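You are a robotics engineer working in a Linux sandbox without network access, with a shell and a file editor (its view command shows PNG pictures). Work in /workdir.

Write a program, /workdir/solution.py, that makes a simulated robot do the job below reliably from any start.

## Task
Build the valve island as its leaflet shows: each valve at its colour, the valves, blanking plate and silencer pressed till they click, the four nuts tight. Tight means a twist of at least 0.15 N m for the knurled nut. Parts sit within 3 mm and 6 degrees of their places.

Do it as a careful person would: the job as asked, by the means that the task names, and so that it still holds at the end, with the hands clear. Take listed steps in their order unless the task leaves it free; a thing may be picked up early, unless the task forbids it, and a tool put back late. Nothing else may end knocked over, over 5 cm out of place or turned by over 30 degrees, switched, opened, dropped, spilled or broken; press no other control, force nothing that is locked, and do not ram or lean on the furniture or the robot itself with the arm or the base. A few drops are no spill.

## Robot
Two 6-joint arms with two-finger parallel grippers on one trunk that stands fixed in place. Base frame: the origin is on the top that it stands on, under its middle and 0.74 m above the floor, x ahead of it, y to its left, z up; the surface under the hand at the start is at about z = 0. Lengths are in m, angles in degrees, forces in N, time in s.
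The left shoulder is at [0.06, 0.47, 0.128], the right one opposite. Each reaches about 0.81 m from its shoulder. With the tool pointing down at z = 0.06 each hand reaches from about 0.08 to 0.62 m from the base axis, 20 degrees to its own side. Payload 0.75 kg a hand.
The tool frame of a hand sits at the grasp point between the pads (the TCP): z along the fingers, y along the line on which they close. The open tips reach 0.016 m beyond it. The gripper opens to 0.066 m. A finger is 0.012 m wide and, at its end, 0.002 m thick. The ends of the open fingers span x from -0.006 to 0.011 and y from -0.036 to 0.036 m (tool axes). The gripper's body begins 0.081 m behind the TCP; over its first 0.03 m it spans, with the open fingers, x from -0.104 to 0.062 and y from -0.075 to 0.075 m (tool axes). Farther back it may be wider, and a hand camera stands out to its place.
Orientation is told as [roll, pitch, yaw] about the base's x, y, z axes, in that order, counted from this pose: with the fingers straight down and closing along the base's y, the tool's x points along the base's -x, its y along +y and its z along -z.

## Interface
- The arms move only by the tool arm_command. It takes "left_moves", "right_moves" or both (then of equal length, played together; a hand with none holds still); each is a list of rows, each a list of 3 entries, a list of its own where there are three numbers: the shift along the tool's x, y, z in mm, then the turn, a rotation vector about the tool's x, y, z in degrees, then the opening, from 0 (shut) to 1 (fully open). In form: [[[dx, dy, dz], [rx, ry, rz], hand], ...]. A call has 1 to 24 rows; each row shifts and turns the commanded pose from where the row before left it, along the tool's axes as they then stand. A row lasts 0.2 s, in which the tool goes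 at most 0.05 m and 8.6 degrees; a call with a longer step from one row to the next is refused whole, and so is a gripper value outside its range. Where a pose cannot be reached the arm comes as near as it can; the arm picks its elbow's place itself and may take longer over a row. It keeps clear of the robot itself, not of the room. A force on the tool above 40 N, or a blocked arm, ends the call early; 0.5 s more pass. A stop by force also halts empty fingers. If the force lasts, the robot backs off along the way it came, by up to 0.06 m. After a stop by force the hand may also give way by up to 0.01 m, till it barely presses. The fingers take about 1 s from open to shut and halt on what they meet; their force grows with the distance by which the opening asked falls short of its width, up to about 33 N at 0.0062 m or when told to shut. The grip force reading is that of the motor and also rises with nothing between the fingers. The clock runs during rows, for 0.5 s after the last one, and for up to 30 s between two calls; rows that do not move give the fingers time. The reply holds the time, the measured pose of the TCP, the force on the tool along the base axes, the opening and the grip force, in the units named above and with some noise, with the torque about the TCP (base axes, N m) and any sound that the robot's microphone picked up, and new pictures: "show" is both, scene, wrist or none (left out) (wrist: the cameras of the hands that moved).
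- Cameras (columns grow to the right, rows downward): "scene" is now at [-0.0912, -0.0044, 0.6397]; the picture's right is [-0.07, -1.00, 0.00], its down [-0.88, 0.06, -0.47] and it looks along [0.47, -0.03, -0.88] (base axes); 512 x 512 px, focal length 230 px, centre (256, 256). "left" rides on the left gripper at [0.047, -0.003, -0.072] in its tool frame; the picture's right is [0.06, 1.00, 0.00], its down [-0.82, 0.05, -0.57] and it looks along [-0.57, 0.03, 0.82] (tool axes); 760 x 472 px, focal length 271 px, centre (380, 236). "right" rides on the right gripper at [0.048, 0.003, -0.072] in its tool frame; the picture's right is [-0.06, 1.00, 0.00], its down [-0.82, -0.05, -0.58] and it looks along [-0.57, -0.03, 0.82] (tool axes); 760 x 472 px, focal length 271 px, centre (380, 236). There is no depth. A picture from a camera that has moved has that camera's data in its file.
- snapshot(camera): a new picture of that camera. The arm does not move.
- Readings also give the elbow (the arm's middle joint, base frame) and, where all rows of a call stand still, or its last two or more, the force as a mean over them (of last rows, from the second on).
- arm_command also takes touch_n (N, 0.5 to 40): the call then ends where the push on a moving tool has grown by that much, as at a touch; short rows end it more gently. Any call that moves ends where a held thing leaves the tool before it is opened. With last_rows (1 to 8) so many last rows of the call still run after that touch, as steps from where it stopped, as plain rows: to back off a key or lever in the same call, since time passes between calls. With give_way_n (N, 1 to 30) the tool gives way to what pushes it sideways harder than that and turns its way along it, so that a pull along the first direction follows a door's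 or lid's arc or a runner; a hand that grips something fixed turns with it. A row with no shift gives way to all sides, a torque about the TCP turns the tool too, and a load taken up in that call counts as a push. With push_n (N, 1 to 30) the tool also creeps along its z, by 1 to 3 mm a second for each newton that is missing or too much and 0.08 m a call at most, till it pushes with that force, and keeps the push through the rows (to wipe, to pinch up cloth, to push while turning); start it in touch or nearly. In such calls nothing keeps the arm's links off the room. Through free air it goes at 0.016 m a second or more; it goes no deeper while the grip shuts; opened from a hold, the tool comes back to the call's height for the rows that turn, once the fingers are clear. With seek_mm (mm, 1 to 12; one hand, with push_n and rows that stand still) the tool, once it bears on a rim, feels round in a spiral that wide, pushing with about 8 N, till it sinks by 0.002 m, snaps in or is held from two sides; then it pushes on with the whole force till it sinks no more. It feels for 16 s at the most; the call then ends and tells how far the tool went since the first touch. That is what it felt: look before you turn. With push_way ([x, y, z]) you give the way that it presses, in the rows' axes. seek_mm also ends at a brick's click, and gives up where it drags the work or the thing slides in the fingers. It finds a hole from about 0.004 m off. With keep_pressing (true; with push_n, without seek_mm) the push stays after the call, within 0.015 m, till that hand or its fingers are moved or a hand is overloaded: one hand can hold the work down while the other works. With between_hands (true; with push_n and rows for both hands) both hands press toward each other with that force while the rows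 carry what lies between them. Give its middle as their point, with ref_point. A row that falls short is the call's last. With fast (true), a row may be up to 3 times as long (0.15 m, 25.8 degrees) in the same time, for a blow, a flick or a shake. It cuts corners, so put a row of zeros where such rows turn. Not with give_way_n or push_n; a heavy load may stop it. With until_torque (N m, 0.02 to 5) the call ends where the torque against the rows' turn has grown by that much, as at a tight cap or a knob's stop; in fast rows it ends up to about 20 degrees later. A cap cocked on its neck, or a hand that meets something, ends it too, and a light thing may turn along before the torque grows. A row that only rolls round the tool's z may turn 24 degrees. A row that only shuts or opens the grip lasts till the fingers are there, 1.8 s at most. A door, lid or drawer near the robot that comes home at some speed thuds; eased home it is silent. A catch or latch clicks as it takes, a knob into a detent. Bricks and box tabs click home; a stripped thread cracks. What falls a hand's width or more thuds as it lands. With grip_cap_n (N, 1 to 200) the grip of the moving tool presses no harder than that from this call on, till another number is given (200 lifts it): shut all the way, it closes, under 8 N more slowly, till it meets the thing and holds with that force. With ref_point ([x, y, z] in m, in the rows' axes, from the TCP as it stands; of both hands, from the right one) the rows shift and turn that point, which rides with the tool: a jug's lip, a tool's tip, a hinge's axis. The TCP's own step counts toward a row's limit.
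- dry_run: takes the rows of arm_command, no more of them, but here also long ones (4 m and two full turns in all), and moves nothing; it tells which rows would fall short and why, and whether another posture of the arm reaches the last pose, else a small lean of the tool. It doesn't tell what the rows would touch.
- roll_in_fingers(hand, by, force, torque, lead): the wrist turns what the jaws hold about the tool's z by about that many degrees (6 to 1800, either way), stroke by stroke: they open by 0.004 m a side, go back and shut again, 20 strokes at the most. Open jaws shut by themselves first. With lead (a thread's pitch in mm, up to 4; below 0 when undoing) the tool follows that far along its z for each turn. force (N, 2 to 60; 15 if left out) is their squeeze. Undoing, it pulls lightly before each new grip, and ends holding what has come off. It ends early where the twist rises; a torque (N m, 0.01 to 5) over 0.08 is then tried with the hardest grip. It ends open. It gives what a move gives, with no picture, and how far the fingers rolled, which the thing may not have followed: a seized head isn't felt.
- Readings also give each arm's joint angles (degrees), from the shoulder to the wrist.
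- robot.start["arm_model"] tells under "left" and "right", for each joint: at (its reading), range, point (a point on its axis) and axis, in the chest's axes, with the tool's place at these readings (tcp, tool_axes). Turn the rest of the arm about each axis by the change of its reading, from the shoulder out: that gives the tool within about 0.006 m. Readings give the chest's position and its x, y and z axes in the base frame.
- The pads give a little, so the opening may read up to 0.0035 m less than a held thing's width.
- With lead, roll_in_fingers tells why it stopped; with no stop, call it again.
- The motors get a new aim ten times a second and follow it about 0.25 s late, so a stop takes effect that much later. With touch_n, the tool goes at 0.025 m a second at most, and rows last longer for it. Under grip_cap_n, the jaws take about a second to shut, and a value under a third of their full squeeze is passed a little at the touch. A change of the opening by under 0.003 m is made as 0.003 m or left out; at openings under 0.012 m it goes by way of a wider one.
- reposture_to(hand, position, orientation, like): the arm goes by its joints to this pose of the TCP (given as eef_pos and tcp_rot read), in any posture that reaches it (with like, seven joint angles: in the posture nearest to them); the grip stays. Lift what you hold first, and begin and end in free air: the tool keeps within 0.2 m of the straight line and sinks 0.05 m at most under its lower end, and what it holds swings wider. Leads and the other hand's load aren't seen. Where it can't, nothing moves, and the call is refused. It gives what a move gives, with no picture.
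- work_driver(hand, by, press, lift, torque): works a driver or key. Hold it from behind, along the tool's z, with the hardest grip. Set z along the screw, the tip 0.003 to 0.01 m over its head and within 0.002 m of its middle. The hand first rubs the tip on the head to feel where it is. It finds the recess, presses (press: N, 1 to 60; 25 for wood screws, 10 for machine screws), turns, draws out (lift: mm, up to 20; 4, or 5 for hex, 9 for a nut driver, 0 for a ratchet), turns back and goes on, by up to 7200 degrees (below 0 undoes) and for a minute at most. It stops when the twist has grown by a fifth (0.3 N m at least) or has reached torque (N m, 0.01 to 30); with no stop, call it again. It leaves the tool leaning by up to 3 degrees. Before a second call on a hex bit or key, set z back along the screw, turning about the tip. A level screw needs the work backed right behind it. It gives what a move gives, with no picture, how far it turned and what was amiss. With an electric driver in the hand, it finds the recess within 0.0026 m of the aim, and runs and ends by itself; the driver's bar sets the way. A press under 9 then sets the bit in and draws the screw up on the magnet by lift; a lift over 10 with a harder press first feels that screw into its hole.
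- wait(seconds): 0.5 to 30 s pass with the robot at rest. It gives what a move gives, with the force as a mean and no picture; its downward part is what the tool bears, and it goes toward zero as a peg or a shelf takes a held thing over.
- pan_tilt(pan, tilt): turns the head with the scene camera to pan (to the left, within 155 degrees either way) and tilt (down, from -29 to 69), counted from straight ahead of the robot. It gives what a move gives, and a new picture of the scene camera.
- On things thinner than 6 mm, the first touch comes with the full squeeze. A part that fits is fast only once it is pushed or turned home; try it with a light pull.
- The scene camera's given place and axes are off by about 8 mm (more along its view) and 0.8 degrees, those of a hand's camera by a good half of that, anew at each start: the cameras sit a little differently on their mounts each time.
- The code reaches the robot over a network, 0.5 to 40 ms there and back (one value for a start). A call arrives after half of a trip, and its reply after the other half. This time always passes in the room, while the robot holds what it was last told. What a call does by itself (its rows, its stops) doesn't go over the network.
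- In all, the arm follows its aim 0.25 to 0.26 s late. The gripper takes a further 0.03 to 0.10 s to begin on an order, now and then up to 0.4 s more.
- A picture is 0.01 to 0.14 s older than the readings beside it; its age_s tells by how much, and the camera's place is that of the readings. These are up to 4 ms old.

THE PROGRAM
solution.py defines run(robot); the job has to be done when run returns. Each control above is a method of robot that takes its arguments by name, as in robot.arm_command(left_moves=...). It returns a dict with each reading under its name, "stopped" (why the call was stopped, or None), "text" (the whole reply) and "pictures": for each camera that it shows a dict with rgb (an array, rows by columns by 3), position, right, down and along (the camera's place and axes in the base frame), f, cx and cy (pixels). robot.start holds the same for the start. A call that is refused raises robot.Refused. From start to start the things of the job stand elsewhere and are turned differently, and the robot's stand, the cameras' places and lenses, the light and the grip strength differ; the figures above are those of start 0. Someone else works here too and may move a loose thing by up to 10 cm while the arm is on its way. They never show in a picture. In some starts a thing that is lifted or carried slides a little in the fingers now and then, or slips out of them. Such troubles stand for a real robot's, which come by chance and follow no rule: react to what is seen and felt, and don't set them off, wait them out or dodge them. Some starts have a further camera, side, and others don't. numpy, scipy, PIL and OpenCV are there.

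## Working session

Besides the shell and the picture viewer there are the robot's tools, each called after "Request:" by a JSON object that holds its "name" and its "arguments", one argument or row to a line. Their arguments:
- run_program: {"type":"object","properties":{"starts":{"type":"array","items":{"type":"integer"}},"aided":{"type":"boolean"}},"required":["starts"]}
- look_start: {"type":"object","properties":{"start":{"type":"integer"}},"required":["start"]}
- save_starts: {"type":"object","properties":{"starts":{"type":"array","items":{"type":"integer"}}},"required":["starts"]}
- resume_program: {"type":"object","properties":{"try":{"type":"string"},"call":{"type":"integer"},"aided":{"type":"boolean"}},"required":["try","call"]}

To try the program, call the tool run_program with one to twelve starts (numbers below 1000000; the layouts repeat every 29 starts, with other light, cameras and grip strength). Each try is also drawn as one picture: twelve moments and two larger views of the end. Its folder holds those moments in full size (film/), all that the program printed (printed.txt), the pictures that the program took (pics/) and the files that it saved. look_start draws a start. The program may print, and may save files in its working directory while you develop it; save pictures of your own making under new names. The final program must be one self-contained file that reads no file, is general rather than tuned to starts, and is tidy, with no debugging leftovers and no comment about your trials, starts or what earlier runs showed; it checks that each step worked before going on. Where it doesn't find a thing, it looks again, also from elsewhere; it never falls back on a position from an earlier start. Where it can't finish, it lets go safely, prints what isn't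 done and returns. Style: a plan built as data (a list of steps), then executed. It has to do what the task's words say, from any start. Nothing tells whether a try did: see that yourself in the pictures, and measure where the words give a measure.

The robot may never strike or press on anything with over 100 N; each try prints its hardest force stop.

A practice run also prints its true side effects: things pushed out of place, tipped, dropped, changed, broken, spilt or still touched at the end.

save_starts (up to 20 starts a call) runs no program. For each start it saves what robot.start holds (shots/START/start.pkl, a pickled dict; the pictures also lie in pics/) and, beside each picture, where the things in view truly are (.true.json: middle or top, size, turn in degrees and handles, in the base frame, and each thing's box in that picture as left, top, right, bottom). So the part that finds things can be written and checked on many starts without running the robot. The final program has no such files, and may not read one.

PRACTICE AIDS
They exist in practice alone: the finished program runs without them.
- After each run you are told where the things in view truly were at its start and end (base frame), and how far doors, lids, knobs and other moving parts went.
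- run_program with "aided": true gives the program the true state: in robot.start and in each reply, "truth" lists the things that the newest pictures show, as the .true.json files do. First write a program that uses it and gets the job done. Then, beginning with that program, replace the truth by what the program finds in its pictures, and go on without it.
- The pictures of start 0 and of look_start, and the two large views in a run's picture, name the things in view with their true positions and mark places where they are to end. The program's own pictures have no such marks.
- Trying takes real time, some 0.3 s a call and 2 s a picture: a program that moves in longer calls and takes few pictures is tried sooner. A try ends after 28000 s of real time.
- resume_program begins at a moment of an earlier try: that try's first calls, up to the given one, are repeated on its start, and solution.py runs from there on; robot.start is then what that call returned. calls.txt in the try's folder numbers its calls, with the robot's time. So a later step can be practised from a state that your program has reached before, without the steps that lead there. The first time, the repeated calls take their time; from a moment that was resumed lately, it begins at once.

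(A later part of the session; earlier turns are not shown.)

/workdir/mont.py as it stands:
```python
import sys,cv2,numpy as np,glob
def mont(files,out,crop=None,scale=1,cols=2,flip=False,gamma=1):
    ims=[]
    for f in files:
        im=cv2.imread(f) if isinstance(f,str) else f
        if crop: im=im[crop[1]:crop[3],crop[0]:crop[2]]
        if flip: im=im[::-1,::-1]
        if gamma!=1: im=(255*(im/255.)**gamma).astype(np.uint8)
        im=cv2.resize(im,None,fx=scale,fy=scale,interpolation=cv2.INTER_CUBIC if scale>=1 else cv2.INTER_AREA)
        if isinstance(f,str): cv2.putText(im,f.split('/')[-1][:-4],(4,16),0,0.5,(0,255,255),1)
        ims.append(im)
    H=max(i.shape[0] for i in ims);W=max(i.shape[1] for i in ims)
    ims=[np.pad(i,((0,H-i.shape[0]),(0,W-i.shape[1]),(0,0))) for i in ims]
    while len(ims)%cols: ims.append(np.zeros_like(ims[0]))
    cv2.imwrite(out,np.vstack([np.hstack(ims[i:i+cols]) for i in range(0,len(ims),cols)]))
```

View /workdir/v/a.png

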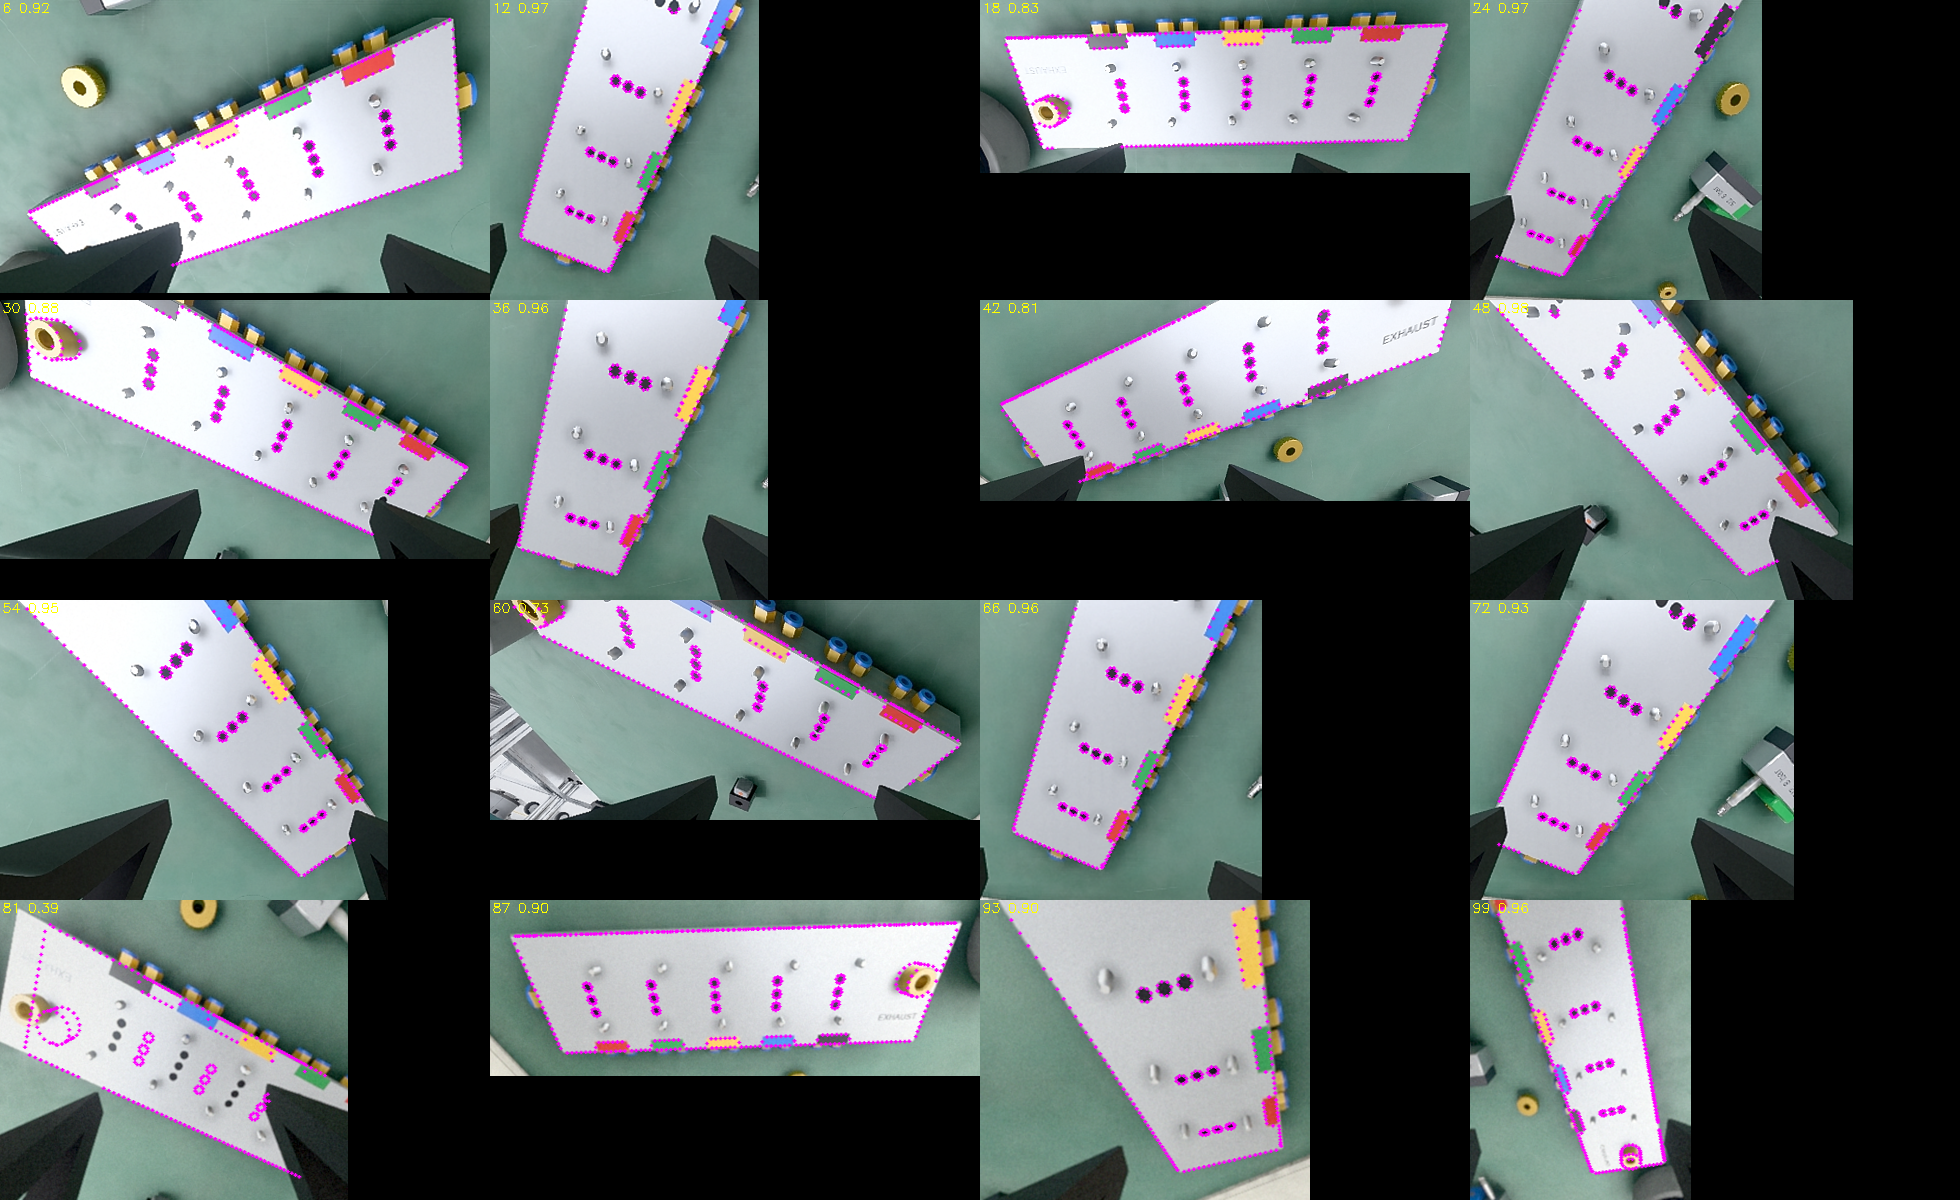

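```bash
cd /workdir && ls && cat build.sh && cat src/a_geometry.py
```

```text
__pycache__
base.py
build.sh
dev.py
island.py
kin.py
mont.py
pics
plot.py
runs
shots
solution.py
src
start0
t1.py
t10.py
t11.py
t12.py
t2.py
t3.py
t4.py
t5.py
t6.py
t7.py
t8.py
t9.py
v
cd /workdir; cat src/*.py > island.py
"""Builds the valve island.

Lengths are in mm, forces in N, and poses are 4 x 4 matrices in the base frame. The parts are found by
drawing their shapes and comparing the drawings with the pictures. The manifold doubles as the gauge on
which each arm's joint offsets and camera mount are measured before the work begins.
"""
import itertools
import math
from collections import namedtuple

import cv2
import numpy as np
from scipy.optimize import least_squares
from scipy.spatial.transform import Rotation

cv2.setNumThreads(1)


# ---------------------------------------------------------------- poses

X, Y, Z = np.eye(3)


def rotation(vector):
    """The matrix of a rotation vector in radians."""
    return cv2.Rodrigues(np.array(vector, float))[0]


def turn(axis, degrees):
    """The pose that turns about an axis through the origin."""
    return pose(axes=rotation(np.asarray(axis) * math.radians(degrees)))


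def pose(place=(0, 0, 0), axes=np.eye(3)):
    matrix = np.eye(4)
    matrix[:3, :3], matrix[:3, 3] = axes, place
    return matrix


def inverse(matrix):
    return pose(-matrix[:3, :3].T @ matrix[:3, 3], matrix[:3, :3].T)


def apply(matrix, points):
    return np.asarray(points) @ matrix[:3, :3].T + matrix[:3, 3]


def as_pose(six):
    """The pose of a shift and a rotation vector."""
    return pose(six[:3], rotation(six[3:]))


def as_six(matrix):
    return np.r_[matrix[:3, 3], Rotation.from_matrix(matrix[:3, :3]).as_rotvec()]


def norm(vectors):
    return np.linalg.norm(vectors, axis=-1)


def unit(vectors):
    return vectors / (norm(vectors)[..., None] + 1e-12)


def angle(a, b):
    """The angle between two directions, in degrees."""
    return math.degrees(math.acos(np.clip(unit(a) @ unit(b), -1, 1)))


def heading(direction):
    return math.degrees(math.atan2(direction[1], direction[0]))


# ---------------------------------------------------------------- the arms' kinematics

SHOULDER = {"left": np.array([60, 470, 128.0]), "right": np.array([60, -470, 128.0])}
JOINT_SIGNS = {"left": np.array([-1, 1, 1, -1, 1, -1]), "right": np.ones(6)}
UPPER_ARM, FOREARM, HAND = np.array([59.55, 0, 300]), 300.0, 200.0
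TOOL_ON_FLANGE = np.array([[0, 0, 1.0], [0, 1, 0], [-1, 0, 0]])
FINGERS_DOWN = np.diag([-1.0, 1, -1])
JOINT_LIMITS = np.radians([[-170, -95, 22, -150, 12, -168], [170, 66, 170, 150, 121, 168]])


def chain(side, joints):
    """The tool's pose, and a point on each joint's axis and the axis itself."""
    waist = rotation(Z * joints[0])
    upper = waist @ rotation(Y * joints[1])
    fore = upper @ rotation(Y * (joints[2] - math.pi / 2))
    rolled = fore @ rotation(X * joints[3])
    hand = rolled @ rotation(Y * joints[4])
    elbow = SHOULDER[side] + upper @ UPPER_ARM
    wrist = elbow + fore[:, 0] * FOREARM
    tool = pose(wrist + hand[:, 0] * HAND, hand @ rotation(X * joints[5]) @ TOOL_ON_FLANGE)
    points = np.array([SHOULDER[side], SHOULDER[side], elbow, wrist, wrist, wrist])
    return tool, points, np.array([Z, waist[:, 1], waist[:, 1], fore[:, 0], rolled[:, 1], hand[:, 0]])


def forward(side, joints):
    return chain(side, joints)[0]


def backward(side, tool):
    """The joint angles for a pose of the tool, elbow up; None beyond the reach."""
    x, y, z = tool[:3, 3] - HAND * tool[:3, 2] - SHOULDER[side]
    upper, span = norm(UPPER_ARM), math.hypot(x, y, z)
    if not 20 < span < upper + FOREARM:
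        return None
    crook = math.atan2(UPPER_ARM[0], UPPER_ARM[2])
    waist = math.atan2(y, x)
    shoulder = (math.atan2(math.hypot(x, y), z) - crook
                - math.acos((upper ** 2 + span ** 2 - FOREARM ** 2) / (2 * upper * span)))
    elbow = math.pi + crook - math.acos((upper ** 2 + FOREARM ** 2 - span ** 2) / (2 * upper * FOREARM))
    fore = rotation(Z * waist) @ rotation(Y * (shoulder + elbow - math.pi / 2))
    m = fore.T @ tool[:3, :3] @ TOOL_ON_FLANGE.T
    return np.array([waist, shoulder, elbow, math.atan2(m[1, 0], -m[2, 0]),
                     math.acos(np.clip(m[0, 0], -1, 1)), math.atan2(m[0, 1], m[0, 2])])
```

```bash
cd /workdir && cat src/b_shapes.py src/c_vision.py && cat dev.py
```

```text
# ---------------------------------------------------------------- the shapes of the things

# A paint is the colour of a face that looks up and that of an upright one, which mirrors the mat.
MAT = np.array([70, 112, 90], np.float32)
PAINT = {
    "black": ((42, 40, 42), (20, 27, 24)), "hole": ((10, 12, 10), (10, 12, 10)),
    "silver": ((165, 165, 165), (70, 88, 78)), "steel": ((175, 175, 172), (140, 145, 140)),
    "grey": ((130, 130, 132), (85, 95, 90)), "collar": ((85, 85, 87), (55, 62, 58)),
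    "white": ((215, 212, 200), (150, 160, 145)), "brass": ((200, 155, 55), (100, 90, 25)),
    "orange": ((235, 110, 55), (170, 85, 40)), "red": ((210, 45, 38), (135, 35, 28)),
    "green": ((45, 150, 62), (22, 100, 35)), "yellow": ((235, 180, 45), (160, 130, 25)),
    "blue": ((35, 105, 210), (18, 72, 135)),
}
# Eight corners, the four lower ones first; a radius makes it an upright rod; exact: its edges are fitted.
Solid = namedtuple("Solid", "corners radius paint exact")
FACES = np.array([(0, 1, 2, 3), (4, 5, 6, 7), (0, 1, 5, 4), (1, 2, 6, 5), (2, 3, 7, 6), (3, 0, 4, 7)])
EDGES = [(4, 5), (5, 6), (6, 7), (7, 4), (0, 1), (1, 2), (2, 3), (3, 0), (0, 4), (1, 5), (2, 6), (3, 7)]


def prism(outline, z, paint, exact=True, radius=0):
    return Solid(np.array([(x, y, level) for level in z for x, y in outline], float), radius, paint, exact)


def box(x, y, z, paint, exact=True, radius=0):
    return prism([(x[0], y[0]), (x[1], y[0]), (x[1], y[1]), (x[0], y[1])], z, paint, exact, radius)


def rod(x, y, radius, z, paint, exact=True):
    return box((x - radius, x + radius), (y - radius, y + radius), z, paint, exact, radius)


def decal(level):
    """The heights of a print on a face."""
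    return level, level + 0.05


class Shape:
    """Convex solids in a thing's own frame: they can be drawn, and give points along their edges."""

    def __init__(self, solids, spacing=2.0):
        self.solids, self.spacing = solids, spacing
        corners = np.array([s.corners for s in solids])
        self.low, self.high = corners.min(1), corners.max(1)
        self.centres = corners.mean(1)
        self.middle = (self.low.min(0) + self.high.max(0)) / 2
        self.size = self.high.max(0) - self.low.min(0)
        faces = corners[:, FACES]
        normals = unit(np.cross(faces[:, :, 2] - faces[:, :, 0], faces[:, :, 3] - faces[:, :, 1]))
        self.normals = normals * np.sign((normals * (faces.mean(2) - self.centres[:, None])).sum(2))[..., None]
        self.levels = (self.normals * faces.mean(2)).sum(2)
        self.radii = np.array([s.radius for s in solids], float)
        self.paints = np.array([PAINT[s.paint] for s in solids], np.float32)
        self.bulky = self.high[:, 2] - self.low[:, 2] > 0.5
        rows = [row for index, s in enumerate(solids) if s.exact for row in self._edges_of(index, s)]
        self.edges = np.array(rows).reshape(-1, 7)

    def _edges_of(self, index, solid):
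        if solid.radius:
            count = max(8, round(2 * math.pi * solid.radius / self.spacing))
            for z in (self.high[index, 2], self.low[index, 2])[:1 + int(self.bulky[index])]:
                for a in np.arange(count) * 2 * math.pi / count:
                    out = np.array([math.cos(a), math.sin(a), 0])
                    yield (*(np.r_[self.centres[index, :2], z] + solid.radius * out), -out[1], out[0], 0, index)
            return
        for i, j in EDGES[:12 if self.bulky[index] else 4]:
            a, b = solid.corners[[i, j]]
            count = int(norm(b - a) / self.spacing)
            for share in np.linspace(0, 1, count + 1)[1:-1]:
                yield (*(a + (b - a) * share), *unit(b - a), index)

    def outline(self, eye):
        """Rows of point, tangent and solid along all edges, with the rods' outlines as seen from the eye."""
        rows = [self.edges]
        for index in np.flatnonzero((self.radii > 0) & self.bulky):
            toward, radius = (eye - self.centres[index])[:2], self.radii[index]
            if self.solids[index].exact and norm(toward) > 1.5 * radius:
                for sign in (-1, 1):
                    a = math.atan2(toward[1], toward[0]) + sign * math.acos(radius / norm(toward))
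                    x, y = self.centres[index, :2] + radius * np.array([math.cos(a), math.sin(a)])
                    heights = np.arange(self.low[index, 2] + 1, self.high[index, 2] - 0.9, self.spacing)
                    rows += [[(x, y, z, 0, 0, 1, index)] for z in heights]
        return np.vstack(rows)

    def hit(self, eye, rays):
        """For each ray: how far along it the shape begins (inf if nowhere), the solid there and its normal."""
        toward = (rays @ self.normals.reshape(-1, 3).T).reshape(len(rays), -1, 6).astype(np.float32)
        toward[np.abs(toward) < 1e-9] = 1e-9
        reach = (self.levels - self.normals @ eye).astype(np.float32) / toward
        entries = np.where(toward < 0, reach, -np.inf)
        face = entries.argmax(2)
        enter, leave = entries.max(2), np.where(toward > 0, reach, np.inf).min(2)
        round_ = np.flatnonzero(self.radii)
        if len(round_):
            offset = eye[:2] - self.centres[round_, :2]
            a, b = (rays[:, :2] ** 2).sum(1)[:, None] + 1e-12, rays[:, :2] @ offset.T
            root = b * b - a * ((offset ** 2).sum(1) - self.radii[round_] ** 2)
            half = np.sqrt(np.maximum(root, 0))
            near = np.where(root > 0, (-b - half) / a, np.inf)
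            face[:, round_] = np.where(near > enter[:, round_], 6, face[:, round_])
            enter[:, round_] = np.maximum(enter[:, round_], near)
            leave[:, round_] = np.minimum(leave[:, round_], (-b + half) / a)
        enter[(enter >= leave) | (enter <= 0)] = np.inf
        solid = enter.argmin(1)
        every = np.arange(len(rays))
        depth, face = enter[every, solid], face[every, solid]
        normal = self.normals[solid, face % 6]
        wall = (face == 6) & np.isfinite(depth)
        normal[wall] = unit((eye + rays[wall] * depth[wall, None] - self.centres[solid[wall]]) * [1, 1, 0])
        return depth, solid, normal

    def clearance(self, points):
        """How far each point is from the boxes round the solids."""
        gaps = np.maximum(self.low[self.bulky] - points[:, None], points[:, None] - self.high[self.bulky])
        return (norm(np.maximum(gaps, 0)) + np.minimum(gaps.max(2), 0)).min(1)


TOP = 34.0  # the manifold's top above the table
STATIONS = {"red": -110, "green": -62, "yellow": -14, "blue": 34, "black": 82}
PORT = np.array([132, 8, 50.0])
STEM_Y, BODY_TOP, STEM_TOP, COIL_HEIGHT, NUT_HEIGHT = 14.0, 30.0, 72.0, 28.0, 14.0


def manifold_shape():
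    solids = [box((-154, 154), (-41, 41), (0, TOP), "silver"),
              box((-165, -154), (-8, 8), (9, 25), "brass", False),
              rod(*PORT[:2], 10, (TOP, PORT[2]), "brass"), rod(*PORT[:2], 4.5, decal(PORT[2]), "hole", False)]
    for paint, x in STATIONS.items():
        solids += [box((x - 14, x + 14), (-41, -33), decal(TOP), paint),
                   box((x - 16, x + 16), (-49, -41), (11, 23), "collar", False)]
        solids += [rod(x - 4, y, 3, decal(TOP), "hole") for y in (-9, 0, 9)]
        solids += [rod(x + dx, y, 3, (TOP, TOP + 8), "steel", False) for dx, y in ((0, -20), (7, 20))]
    return Shape(solids, 4.0)


def valve_shape(paint):
    return Shape([box((-15, 15), (-30, 30), (0, 14), "black"), box((-15, 15), (-30, 30), (14, BODY_TOP), "silver"),
                  box((-15.1, 15.1), (-30.1, -20), (16, BODY_TOP - 0.1), paint, False),
                  box((-14, 14), (-30, -2), (BODY_TOP, 37), paint),
                  rod(0, STEM_Y, 4.5, (BODY_TOP, 60), "steel"), rod(0, STEM_Y, 4, (60, STEM_TOP), "steel"),
                  rod(0, -16, 4, decal(37), "brass")])


SHAPES = {
    "manifold": manifold_shape(),
    **{f"{paint} valve": valve_shape(paint) for paint in ("red", "green", "yellow", "blue")},
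    "blanking plate": Shape([box((-15, 15), (-30, 30), (0, 20), "black"),
                             prism([(-8, -9), (8, -9), (0.05, -24), (-0.05, -24)], decal(20), "white")]),
    "silencer": Shape([rod(0, 0, 4.5, (0, 15), "collar"), rod(0, 0, 9, (15, 22), "collar"),
                       rod(0, 0, 9, (22, 54), "white")]),
    "coil": Shape([box((-14, 14), (-14, 14), (0, COIL_HEIGHT), "black"), rod(0, 0, 5, decal(COIL_HEIGHT), "hole"),
                   box((-9, 9), (14, 26), (5, 23), "grey"), rod(0, 20, 2.5, decal(23), "orange")]),
    "nut": Shape([rod(0, 0, 11.3, (0, NUT_HEIGHT), "brass"), rod(0, 0, 4, decal(NUT_HEIGHT), "hole")], 1.5),
    "holder": Shape([box((-25, 25), (-22, 22), (0, 18), "black"), rod(0, 0, 5, decal(18), "hole")]),
}


def fingers_shape(gap):
    """The two fingers in the tool's frame: a wedge each, and its bulky root."""
    solids = []
    for s in (-1, 1):
        y = s * gap / 2
        wedge = [(18.8, y + s * 3.8, -39.4), (-20.5, y + s * 3.5, -39.4), (-20.5, y + s * 20.5, -39.4),
                 (18.8, y + s * 20.8, -39.4), (7.3, y - s * 0.6, 15.5), (-2.8, y - s * 0.6, 15.9),
                 (-2.8, y + s * 0.4, 15.9), (7.3, y + s * 0.4, 15.5)]
        solids += [Solid(np.array(wedge), 0, "black", True),
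                   box((-30, 29), sorted((y + s * 2.5, y + s * 25)), (-70, -38), "black", False)]
    return Shape(solids, 1.5)


# ---------------------------------------------------------------- seeing

Body = namedtuple("Body", "shape pose")
Fit = namedtuple("Fit", "pose quality count sharpness")


class View:
    """A picture with its camera's pose. The fingers, if they show, hide what lies behind them."""

    def __init__(self, picture, camera, fingers=None):
        self.rgb, self.f = picture["rgb"], picture["f"]
        self.centre = np.array([picture["cx"], picture["cy"]]) - 0.5
        self.camera, self.hiding = camera, [fingers] if fingers else []

    @property
    def eye(self):
        return self.camera[:3, 3]

    def pixels(self, points):
        local = apply(inverse(self.camera), points)
        return local[..., :2] / np.maximum(local[..., 2:], 1) * self.f + self.centre

    def rays(self, pixels):
        flat = (np.asarray(pixels, float) - self.centre) / self.f
        return np.concatenate([flat, np.ones_like(flat[..., :1])], -1) @ self.camera[:3, :3].T

    def at_height(self, pixels, z):
        rays = self.rays(pixels)
        return self.eye + rays * ((z - self.eye[2]) / np.minimum(rays[..., 2:], -1e-3))

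    def shows(self, pixels, margin=2):
        return ((pixels > margin) & (pixels < np.array(self.rgb.shape[1::-1]) - 1 - margin)).all(-1)

    def colours(self, pixels, blur=0.0):
        image = self.rgb.astype(np.float32)
        if blur > 0.4:
            image = cv2.GaussianBlur(image, (0, 0), blur)
        return cv2.remap(image, pixels.astype(np.float32), None, cv2.INTER_CUBIC, borderMode=cv2.BORDER_REPLICATE)


def told_camera(picture):
    axes = Rotation.from_matrix(np.array([picture["right"], picture["down"], picture["along"]]).T).as_matrix()
    return pose(np.array(picture["position"]) * 1000, axes)


def draw(bodies, eye, rays):
    """For each ray: the body that it meets first (-1 for the mat), the solid in it, and the colour there."""
    nearest = np.full(len(rays), np.inf)
    body, solid, colour = np.full(len(rays), -1), np.zeros(len(rays), int), np.tile(MAT, (len(rays), 1))
    for index, (shape, where) in enumerate(bodies):
        origin, local = apply(inverse(where), eye), rays @ where[:3, :3]
        near = np.flatnonzero(norm(np.cross(shape.middle - origin, unit(local))) < norm(shape.size) / 2)
        if len(near):
            depth, solids, normals = shape.hit(origin, local[near])
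            first = depth < nearest[near]
            near, solids = near[first], solids[first]
            up = np.clip(normals[first] @ where[2, :3], 0, 1)[:, None]
            nearest[near], body[near], solid[near] = depth[first], index, solids
            colour[near] = shape.paints[solids, 0] * up + shape.paints[solids, 1] * (1 - up)
    return body, solid, colour


def contrast(rgb):
    """Brightness and two hues, each counted from the mat's."""
    def measures(colour):
        total = colour.sum(-1) + 30
        return np.stack([np.log(total), 2.5 * (colour[..., 0] - colour[..., 1]) / total,
                         2.5 * (colour[..., 2] - colour[..., 1]) / total], -1)
    return np.clip(measures(np.maximum(rgb, 0)) - measures(MAT), -1.2, 1.2).astype(np.float32)


def mat_colour(colours):
    """The mat's colour among these: the commonest of the greenish ones."""
    share = colours[:, 1] / (colours[:, [0, 2]].mean(1) + 5)
    greenish = colours[(share > 1.08) & (share < 2.2) & (colours[:, 1] > 30)]
    return np.maximum(np.median(greenish if len(greenish) > 20 else colours, 0), 5)


def search(view, shape, poses, radius, others=(), cells=36):
    """Slides a drawing of the shape in each pose over the picture; gives (likeness, pose), the best first."""
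    middle = np.mean([apply(p, shape.middle) for p in poses], 0)
    distance, step = norm(middle - view.eye), norm(shape.size) / cells
    along = unit(middle - view.eye)
    right = unit(np.cross(view.camera[:3, 1], along))
    down = np.cross(along, right)
    inner, slide = cells // 2 + 5, math.ceil(radius / step)
    ticks = np.arange(-inner - slide, inner + slide + 1) * step
    grid = middle + ticks[None, :, None] * right + ticks[:, None, None] * down
    pixels, rays = view.pixels(grid), grid - view.eye
    zoom = step * view.f / distance
    colours = view.colours(pixels, 0.4 * zoom)
    hidden = draw(view.hiding, view.eye, rays.reshape(-1, 3))[0].reshape(grid.shape[:2]) >= 0
    clear = view.shows(pixels) & (cv2.dilate(hidden.astype(np.uint8), np.ones((5, 5))) == 0)
    if clear.sum() < 100:
        return [(0.0, poses[0])]
    seen = contrast(colours * MAT / mat_colour(colours[clear]))
    clear &= draw(others, view.eye, rays.reshape(-1, 3))[0].reshape(clear.shape) < 0
    seen *= clear[..., None]
    energy, results = (seen ** 2).sum(2), []
    patch = rays[slide:-slide, slide:-slide]
    for where in poses:
        body, _, colour = draw([Body(shape, where)], view.eye, patch.reshape(-1, 3))
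        drawn = contrast(cv2.GaussianBlur(colour.reshape(patch.shape), (0, 0), max(0.6, 0.7 / zoom)))
        mask = cv2.dilate((body == 0).reshape(patch.shape[:2]).astype(np.float32), np.ones((7, 7)))
        own = (drawn ** 2).sum(2)
        shown = cv2.matchTemplate(clear.astype(np.float32), own, cv2.TM_CCORR)
        around = cv2.matchTemplate(energy, mask, cv2.TM_CCORR)
        spread = np.maximum(around, 0.2 * own.sum()) * (0.7 * np.maximum(shown, 0) + 0.3 * own.sum())
        likeness = cv2.matchTemplate(seen, drawn, cv2.TM_CCORR) / np.sqrt(spread + 1e-6)
        _, best, _, (column, row) = cv2.minMaxLoc(likeness)
        own_middle = apply(where, shape.middle)
        ray = own_middle + ((column - slide) * right + (row - slide) * down) * step - view.eye
        shift = view.eye + ray * (own_middle[2] - view.eye[2]) / ray[2] - own_middle
        results.append((best, pose(shift) @ where))
    return sorted(results, key=lambda result: -result[0])


def visible_edges(view, bodies, fitted):
    """Points and tangents on the edges of the first few bodies that show, and the change of colour across them."""
    points, tangents, owners = [], [], []
    for index, (shape, where) in enumerate(bodies[:fitted]):
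        rows = shape.outline(apply(inverse(where), view.eye))
        points.append(apply(where, rows[:, :3]))
        tangents.append(rows[:, 3:6] @ where[:3, :3].T)
        owners.append(np.c_[np.full(len(rows), index), rows[:, 6]])
    points, tangents, owners = np.vstack(points), np.vstack(tangents), np.vstack(owners)
    pixels = view.pixels(points)
    lengthwise = view.pixels(points + 0.1 * tangents) - pixels
    keep = view.shows(pixels, 6) & (norm(lengthwise) > 0.003 * view.f * 10 / norm(points - view.eye))
    points, tangents, owners, pixels = points[keep], tangents[keep], owners[keep], pixels[keep]
    across = unit(lengthwise[keep]) @ np.array([[0, 1], [-1, 0]])
    rays = view.rays(np.vstack([pixels + offset * across for offset in (-1.2, 1.2, -3.5, 3.5)]))
    body, solid, colour = (a.reshape(4, len(pixels), *a.shape[1:]) for a in draw(bodies, view.eye, rays))
    own = ((body[:2] == owners[:, 0]) & (solid[:2] == owners[:, 1])).any(0)
    change = colour[1] - colour[0]
    level = (colour[0] + colour[1]).mean(1) / 2 + 25
    lone = (norm(colour[2] - colour[0]) + norm(colour[3] - colour[1])) < 0.8 * norm(change)
    keep = own & lone & (body < fitted).all(0) & (norm(change) > 0.3 * level)
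    return points[keep], tangents[keep], change[keep]


def fit(view, bodies, looseness, others=(), axes=np.eye(3), ranges=(8, 5, 3, 2)):
    """Moves the bodies as one till their edges lie on the picture's.

    looseness: how far they may be off along and about the axes, in mm and degrees.
    The result holds the first body's pose, the share of edge points that were found, their number, and
    the matrix that weighs an error of that pose in its own frame.
    """
    frame = pose(apply(bodies[0].pose, bodies[0].shape.middle), axes)
    prior = np.diag(1 / np.r_[looseness[:3], np.radians(looseness[3:])] ** 2)
    six, motion = np.zeros(6), np.eye(4)
    for reach in ranges:
        moved = [Body(shape, motion @ where) for shape, where in bodies]
        points, tangents, change = visible_edges(view, moved + list(others) + view.hiding, len(bodies))
        if len(points) < 12:
            return Fit(bodies[0].pose, 0.0, 0, np.zeros((6, 6)))
        pixels = view.pixels(points)
        across = unit(view.pixels(points + 0.1 * tangents) - pixels) @ np.array([[0, 1], [-1, 0]])
        offsets, strength = nearest_edges(view, pixels, across, change, reach)
        targets, points = pixels + offsets[:, None] * across, apply(inverse(motion), points)

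        def misses(values):
            now = apply(frame @ as_pose(values) @ inverse(frame), points)
            return ((view.pixels(now) - targets) * across).sum(1)

        for width in np.array([1.0, 0.5, 0.25, 0.2]) * reach:
            miss = misses(six)
            slopes = np.array([(misses(six + nudge) - miss) * 1e4 for nudge in np.eye(6) * 1e-4]).T
            weights = strength / (1 + (miss / width) ** 2) ** 2
            normal = slopes.T @ (slopes * weights[:, None])
            six = six - np.linalg.solve(normal + prior, slopes.T @ (weights * miss) + prior @ six)
        motion = frame @ as_pose(six) @ inverse(frame)
    found = (np.abs(misses(six)) < 1.0) & (strength > 0.25)
    result = motion @ bodies[0].pose
    carry = np.array([as_six(inverse(frame) @ result @ as_pose(nudge) @ inverse(result) @ frame) * 1e4
                      for nudge in np.eye(6) * 1e-4]).T
    return Fit(result, found.mean(), int(found.sum()), carry.T @ normal @ carry)


def nearest_edges(view, pixels, across, change, reach):
    """How far across from each pixel the picture changes colour in the way expected, and how clearly."""
    steps = np.arange(-reach - 1.5, reach + 1.6, 0.5)
    colours = view.colours(pixels[:, None] + steps[None, :, None] * across[:, None], 0.7 if reach < 6 else 1.0)
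    rise = colours[:, 4:] - colours[:, :-4]
    level = (colours[:, 4:] + colours[:, :-4]).mean(2) / 2 + 25
    size = norm(rise) * ((rise * unit(change)[:, None]).sum(2) > 0)
    offsets = steps[3:-3]
    peak = (size[:, 1:-1] >= size[:, :-2]) & (size[:, 1:-1] > size[:, 2:])
    clarity = np.minimum(size / level, 0.5)[:, 1:-1] * 2 * peak
    best = (clarity * np.exp(-0.5 * (offsets / (0.7 * reach)) ** 2)).argmax(1)
    every = np.arange(len(pixels))
    before, top, after = size[every, best], size[every, best + 1], size[every, best + 2]
    fine = np.clip(0.25 * (after - before) / np.maximum(2 * top - before - after, 1e-3), -0.25, 0.25)
    return offsets[best] + fine, clarity[every, best]


import os; os.environ['OMP_NUM_THREADS']='1'; os.environ['OPENBLAS_NUM_THREADS']='1'
import pickle,json,glob,sys,time
import island as I
from island import *
from mont import mont
np.set_printoptions(linewidth=200,suppress=True,precision=2)
def overlay(view,bodies,others=(),scale=3,pad=25,gamma=0.75,size=None,text=None):
    pts,tan,ch=visible_edges(view,list(bodies)+list(others)+view.hiding,len(bodies))
    px=view.pixels(pts); H,W=view.rgb.shape[:2]
    allp=px if len(px) else view.pixels(apply(bodies[0].pose,bodies[0].shape.middle))[None]
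    lo=np.clip(allp.min(0)-pad,0,[W-20,H-20]).astype(int); hi=np.clip(allp.max(0)+pad,lo+20,[W,H]).astype(int)
    im=(255*(view.rgb[lo[1]:hi[1],lo[0]:hi[0],::-1]/255.)**gamma).astype(np.uint8)
    if size: scale=min(size[0]/im.shape[1],size[1]/im.shape[0])
    im=cv2.resize(im,None,fx=scale,fy=scale,interpolation=cv2.INTER_CUBIC)
    for p in px: cv2.circle(im,tuple(np.round(((p-lo+0.5)*scale-0.5)*4).astype(int)),5,(255,0,255),-1,cv2.LINE_AA,2)
    if text: cv2.putText(im,text,(2,12),0,0.45,(0,255,255),1)
    return im
def read_tool(o,h): return pose(np.array(o[h+'_eef_pos'])*1000,Rotation.from_euler('xyz',o[h+'_tcp_rot'],degrees=True).as_matrix()@FINGERS_DOWN)
def read_q(o,h): return np.radians(np.delete(o[h+'_joint angles'],2))*JOINT_SIGNS[h]
```

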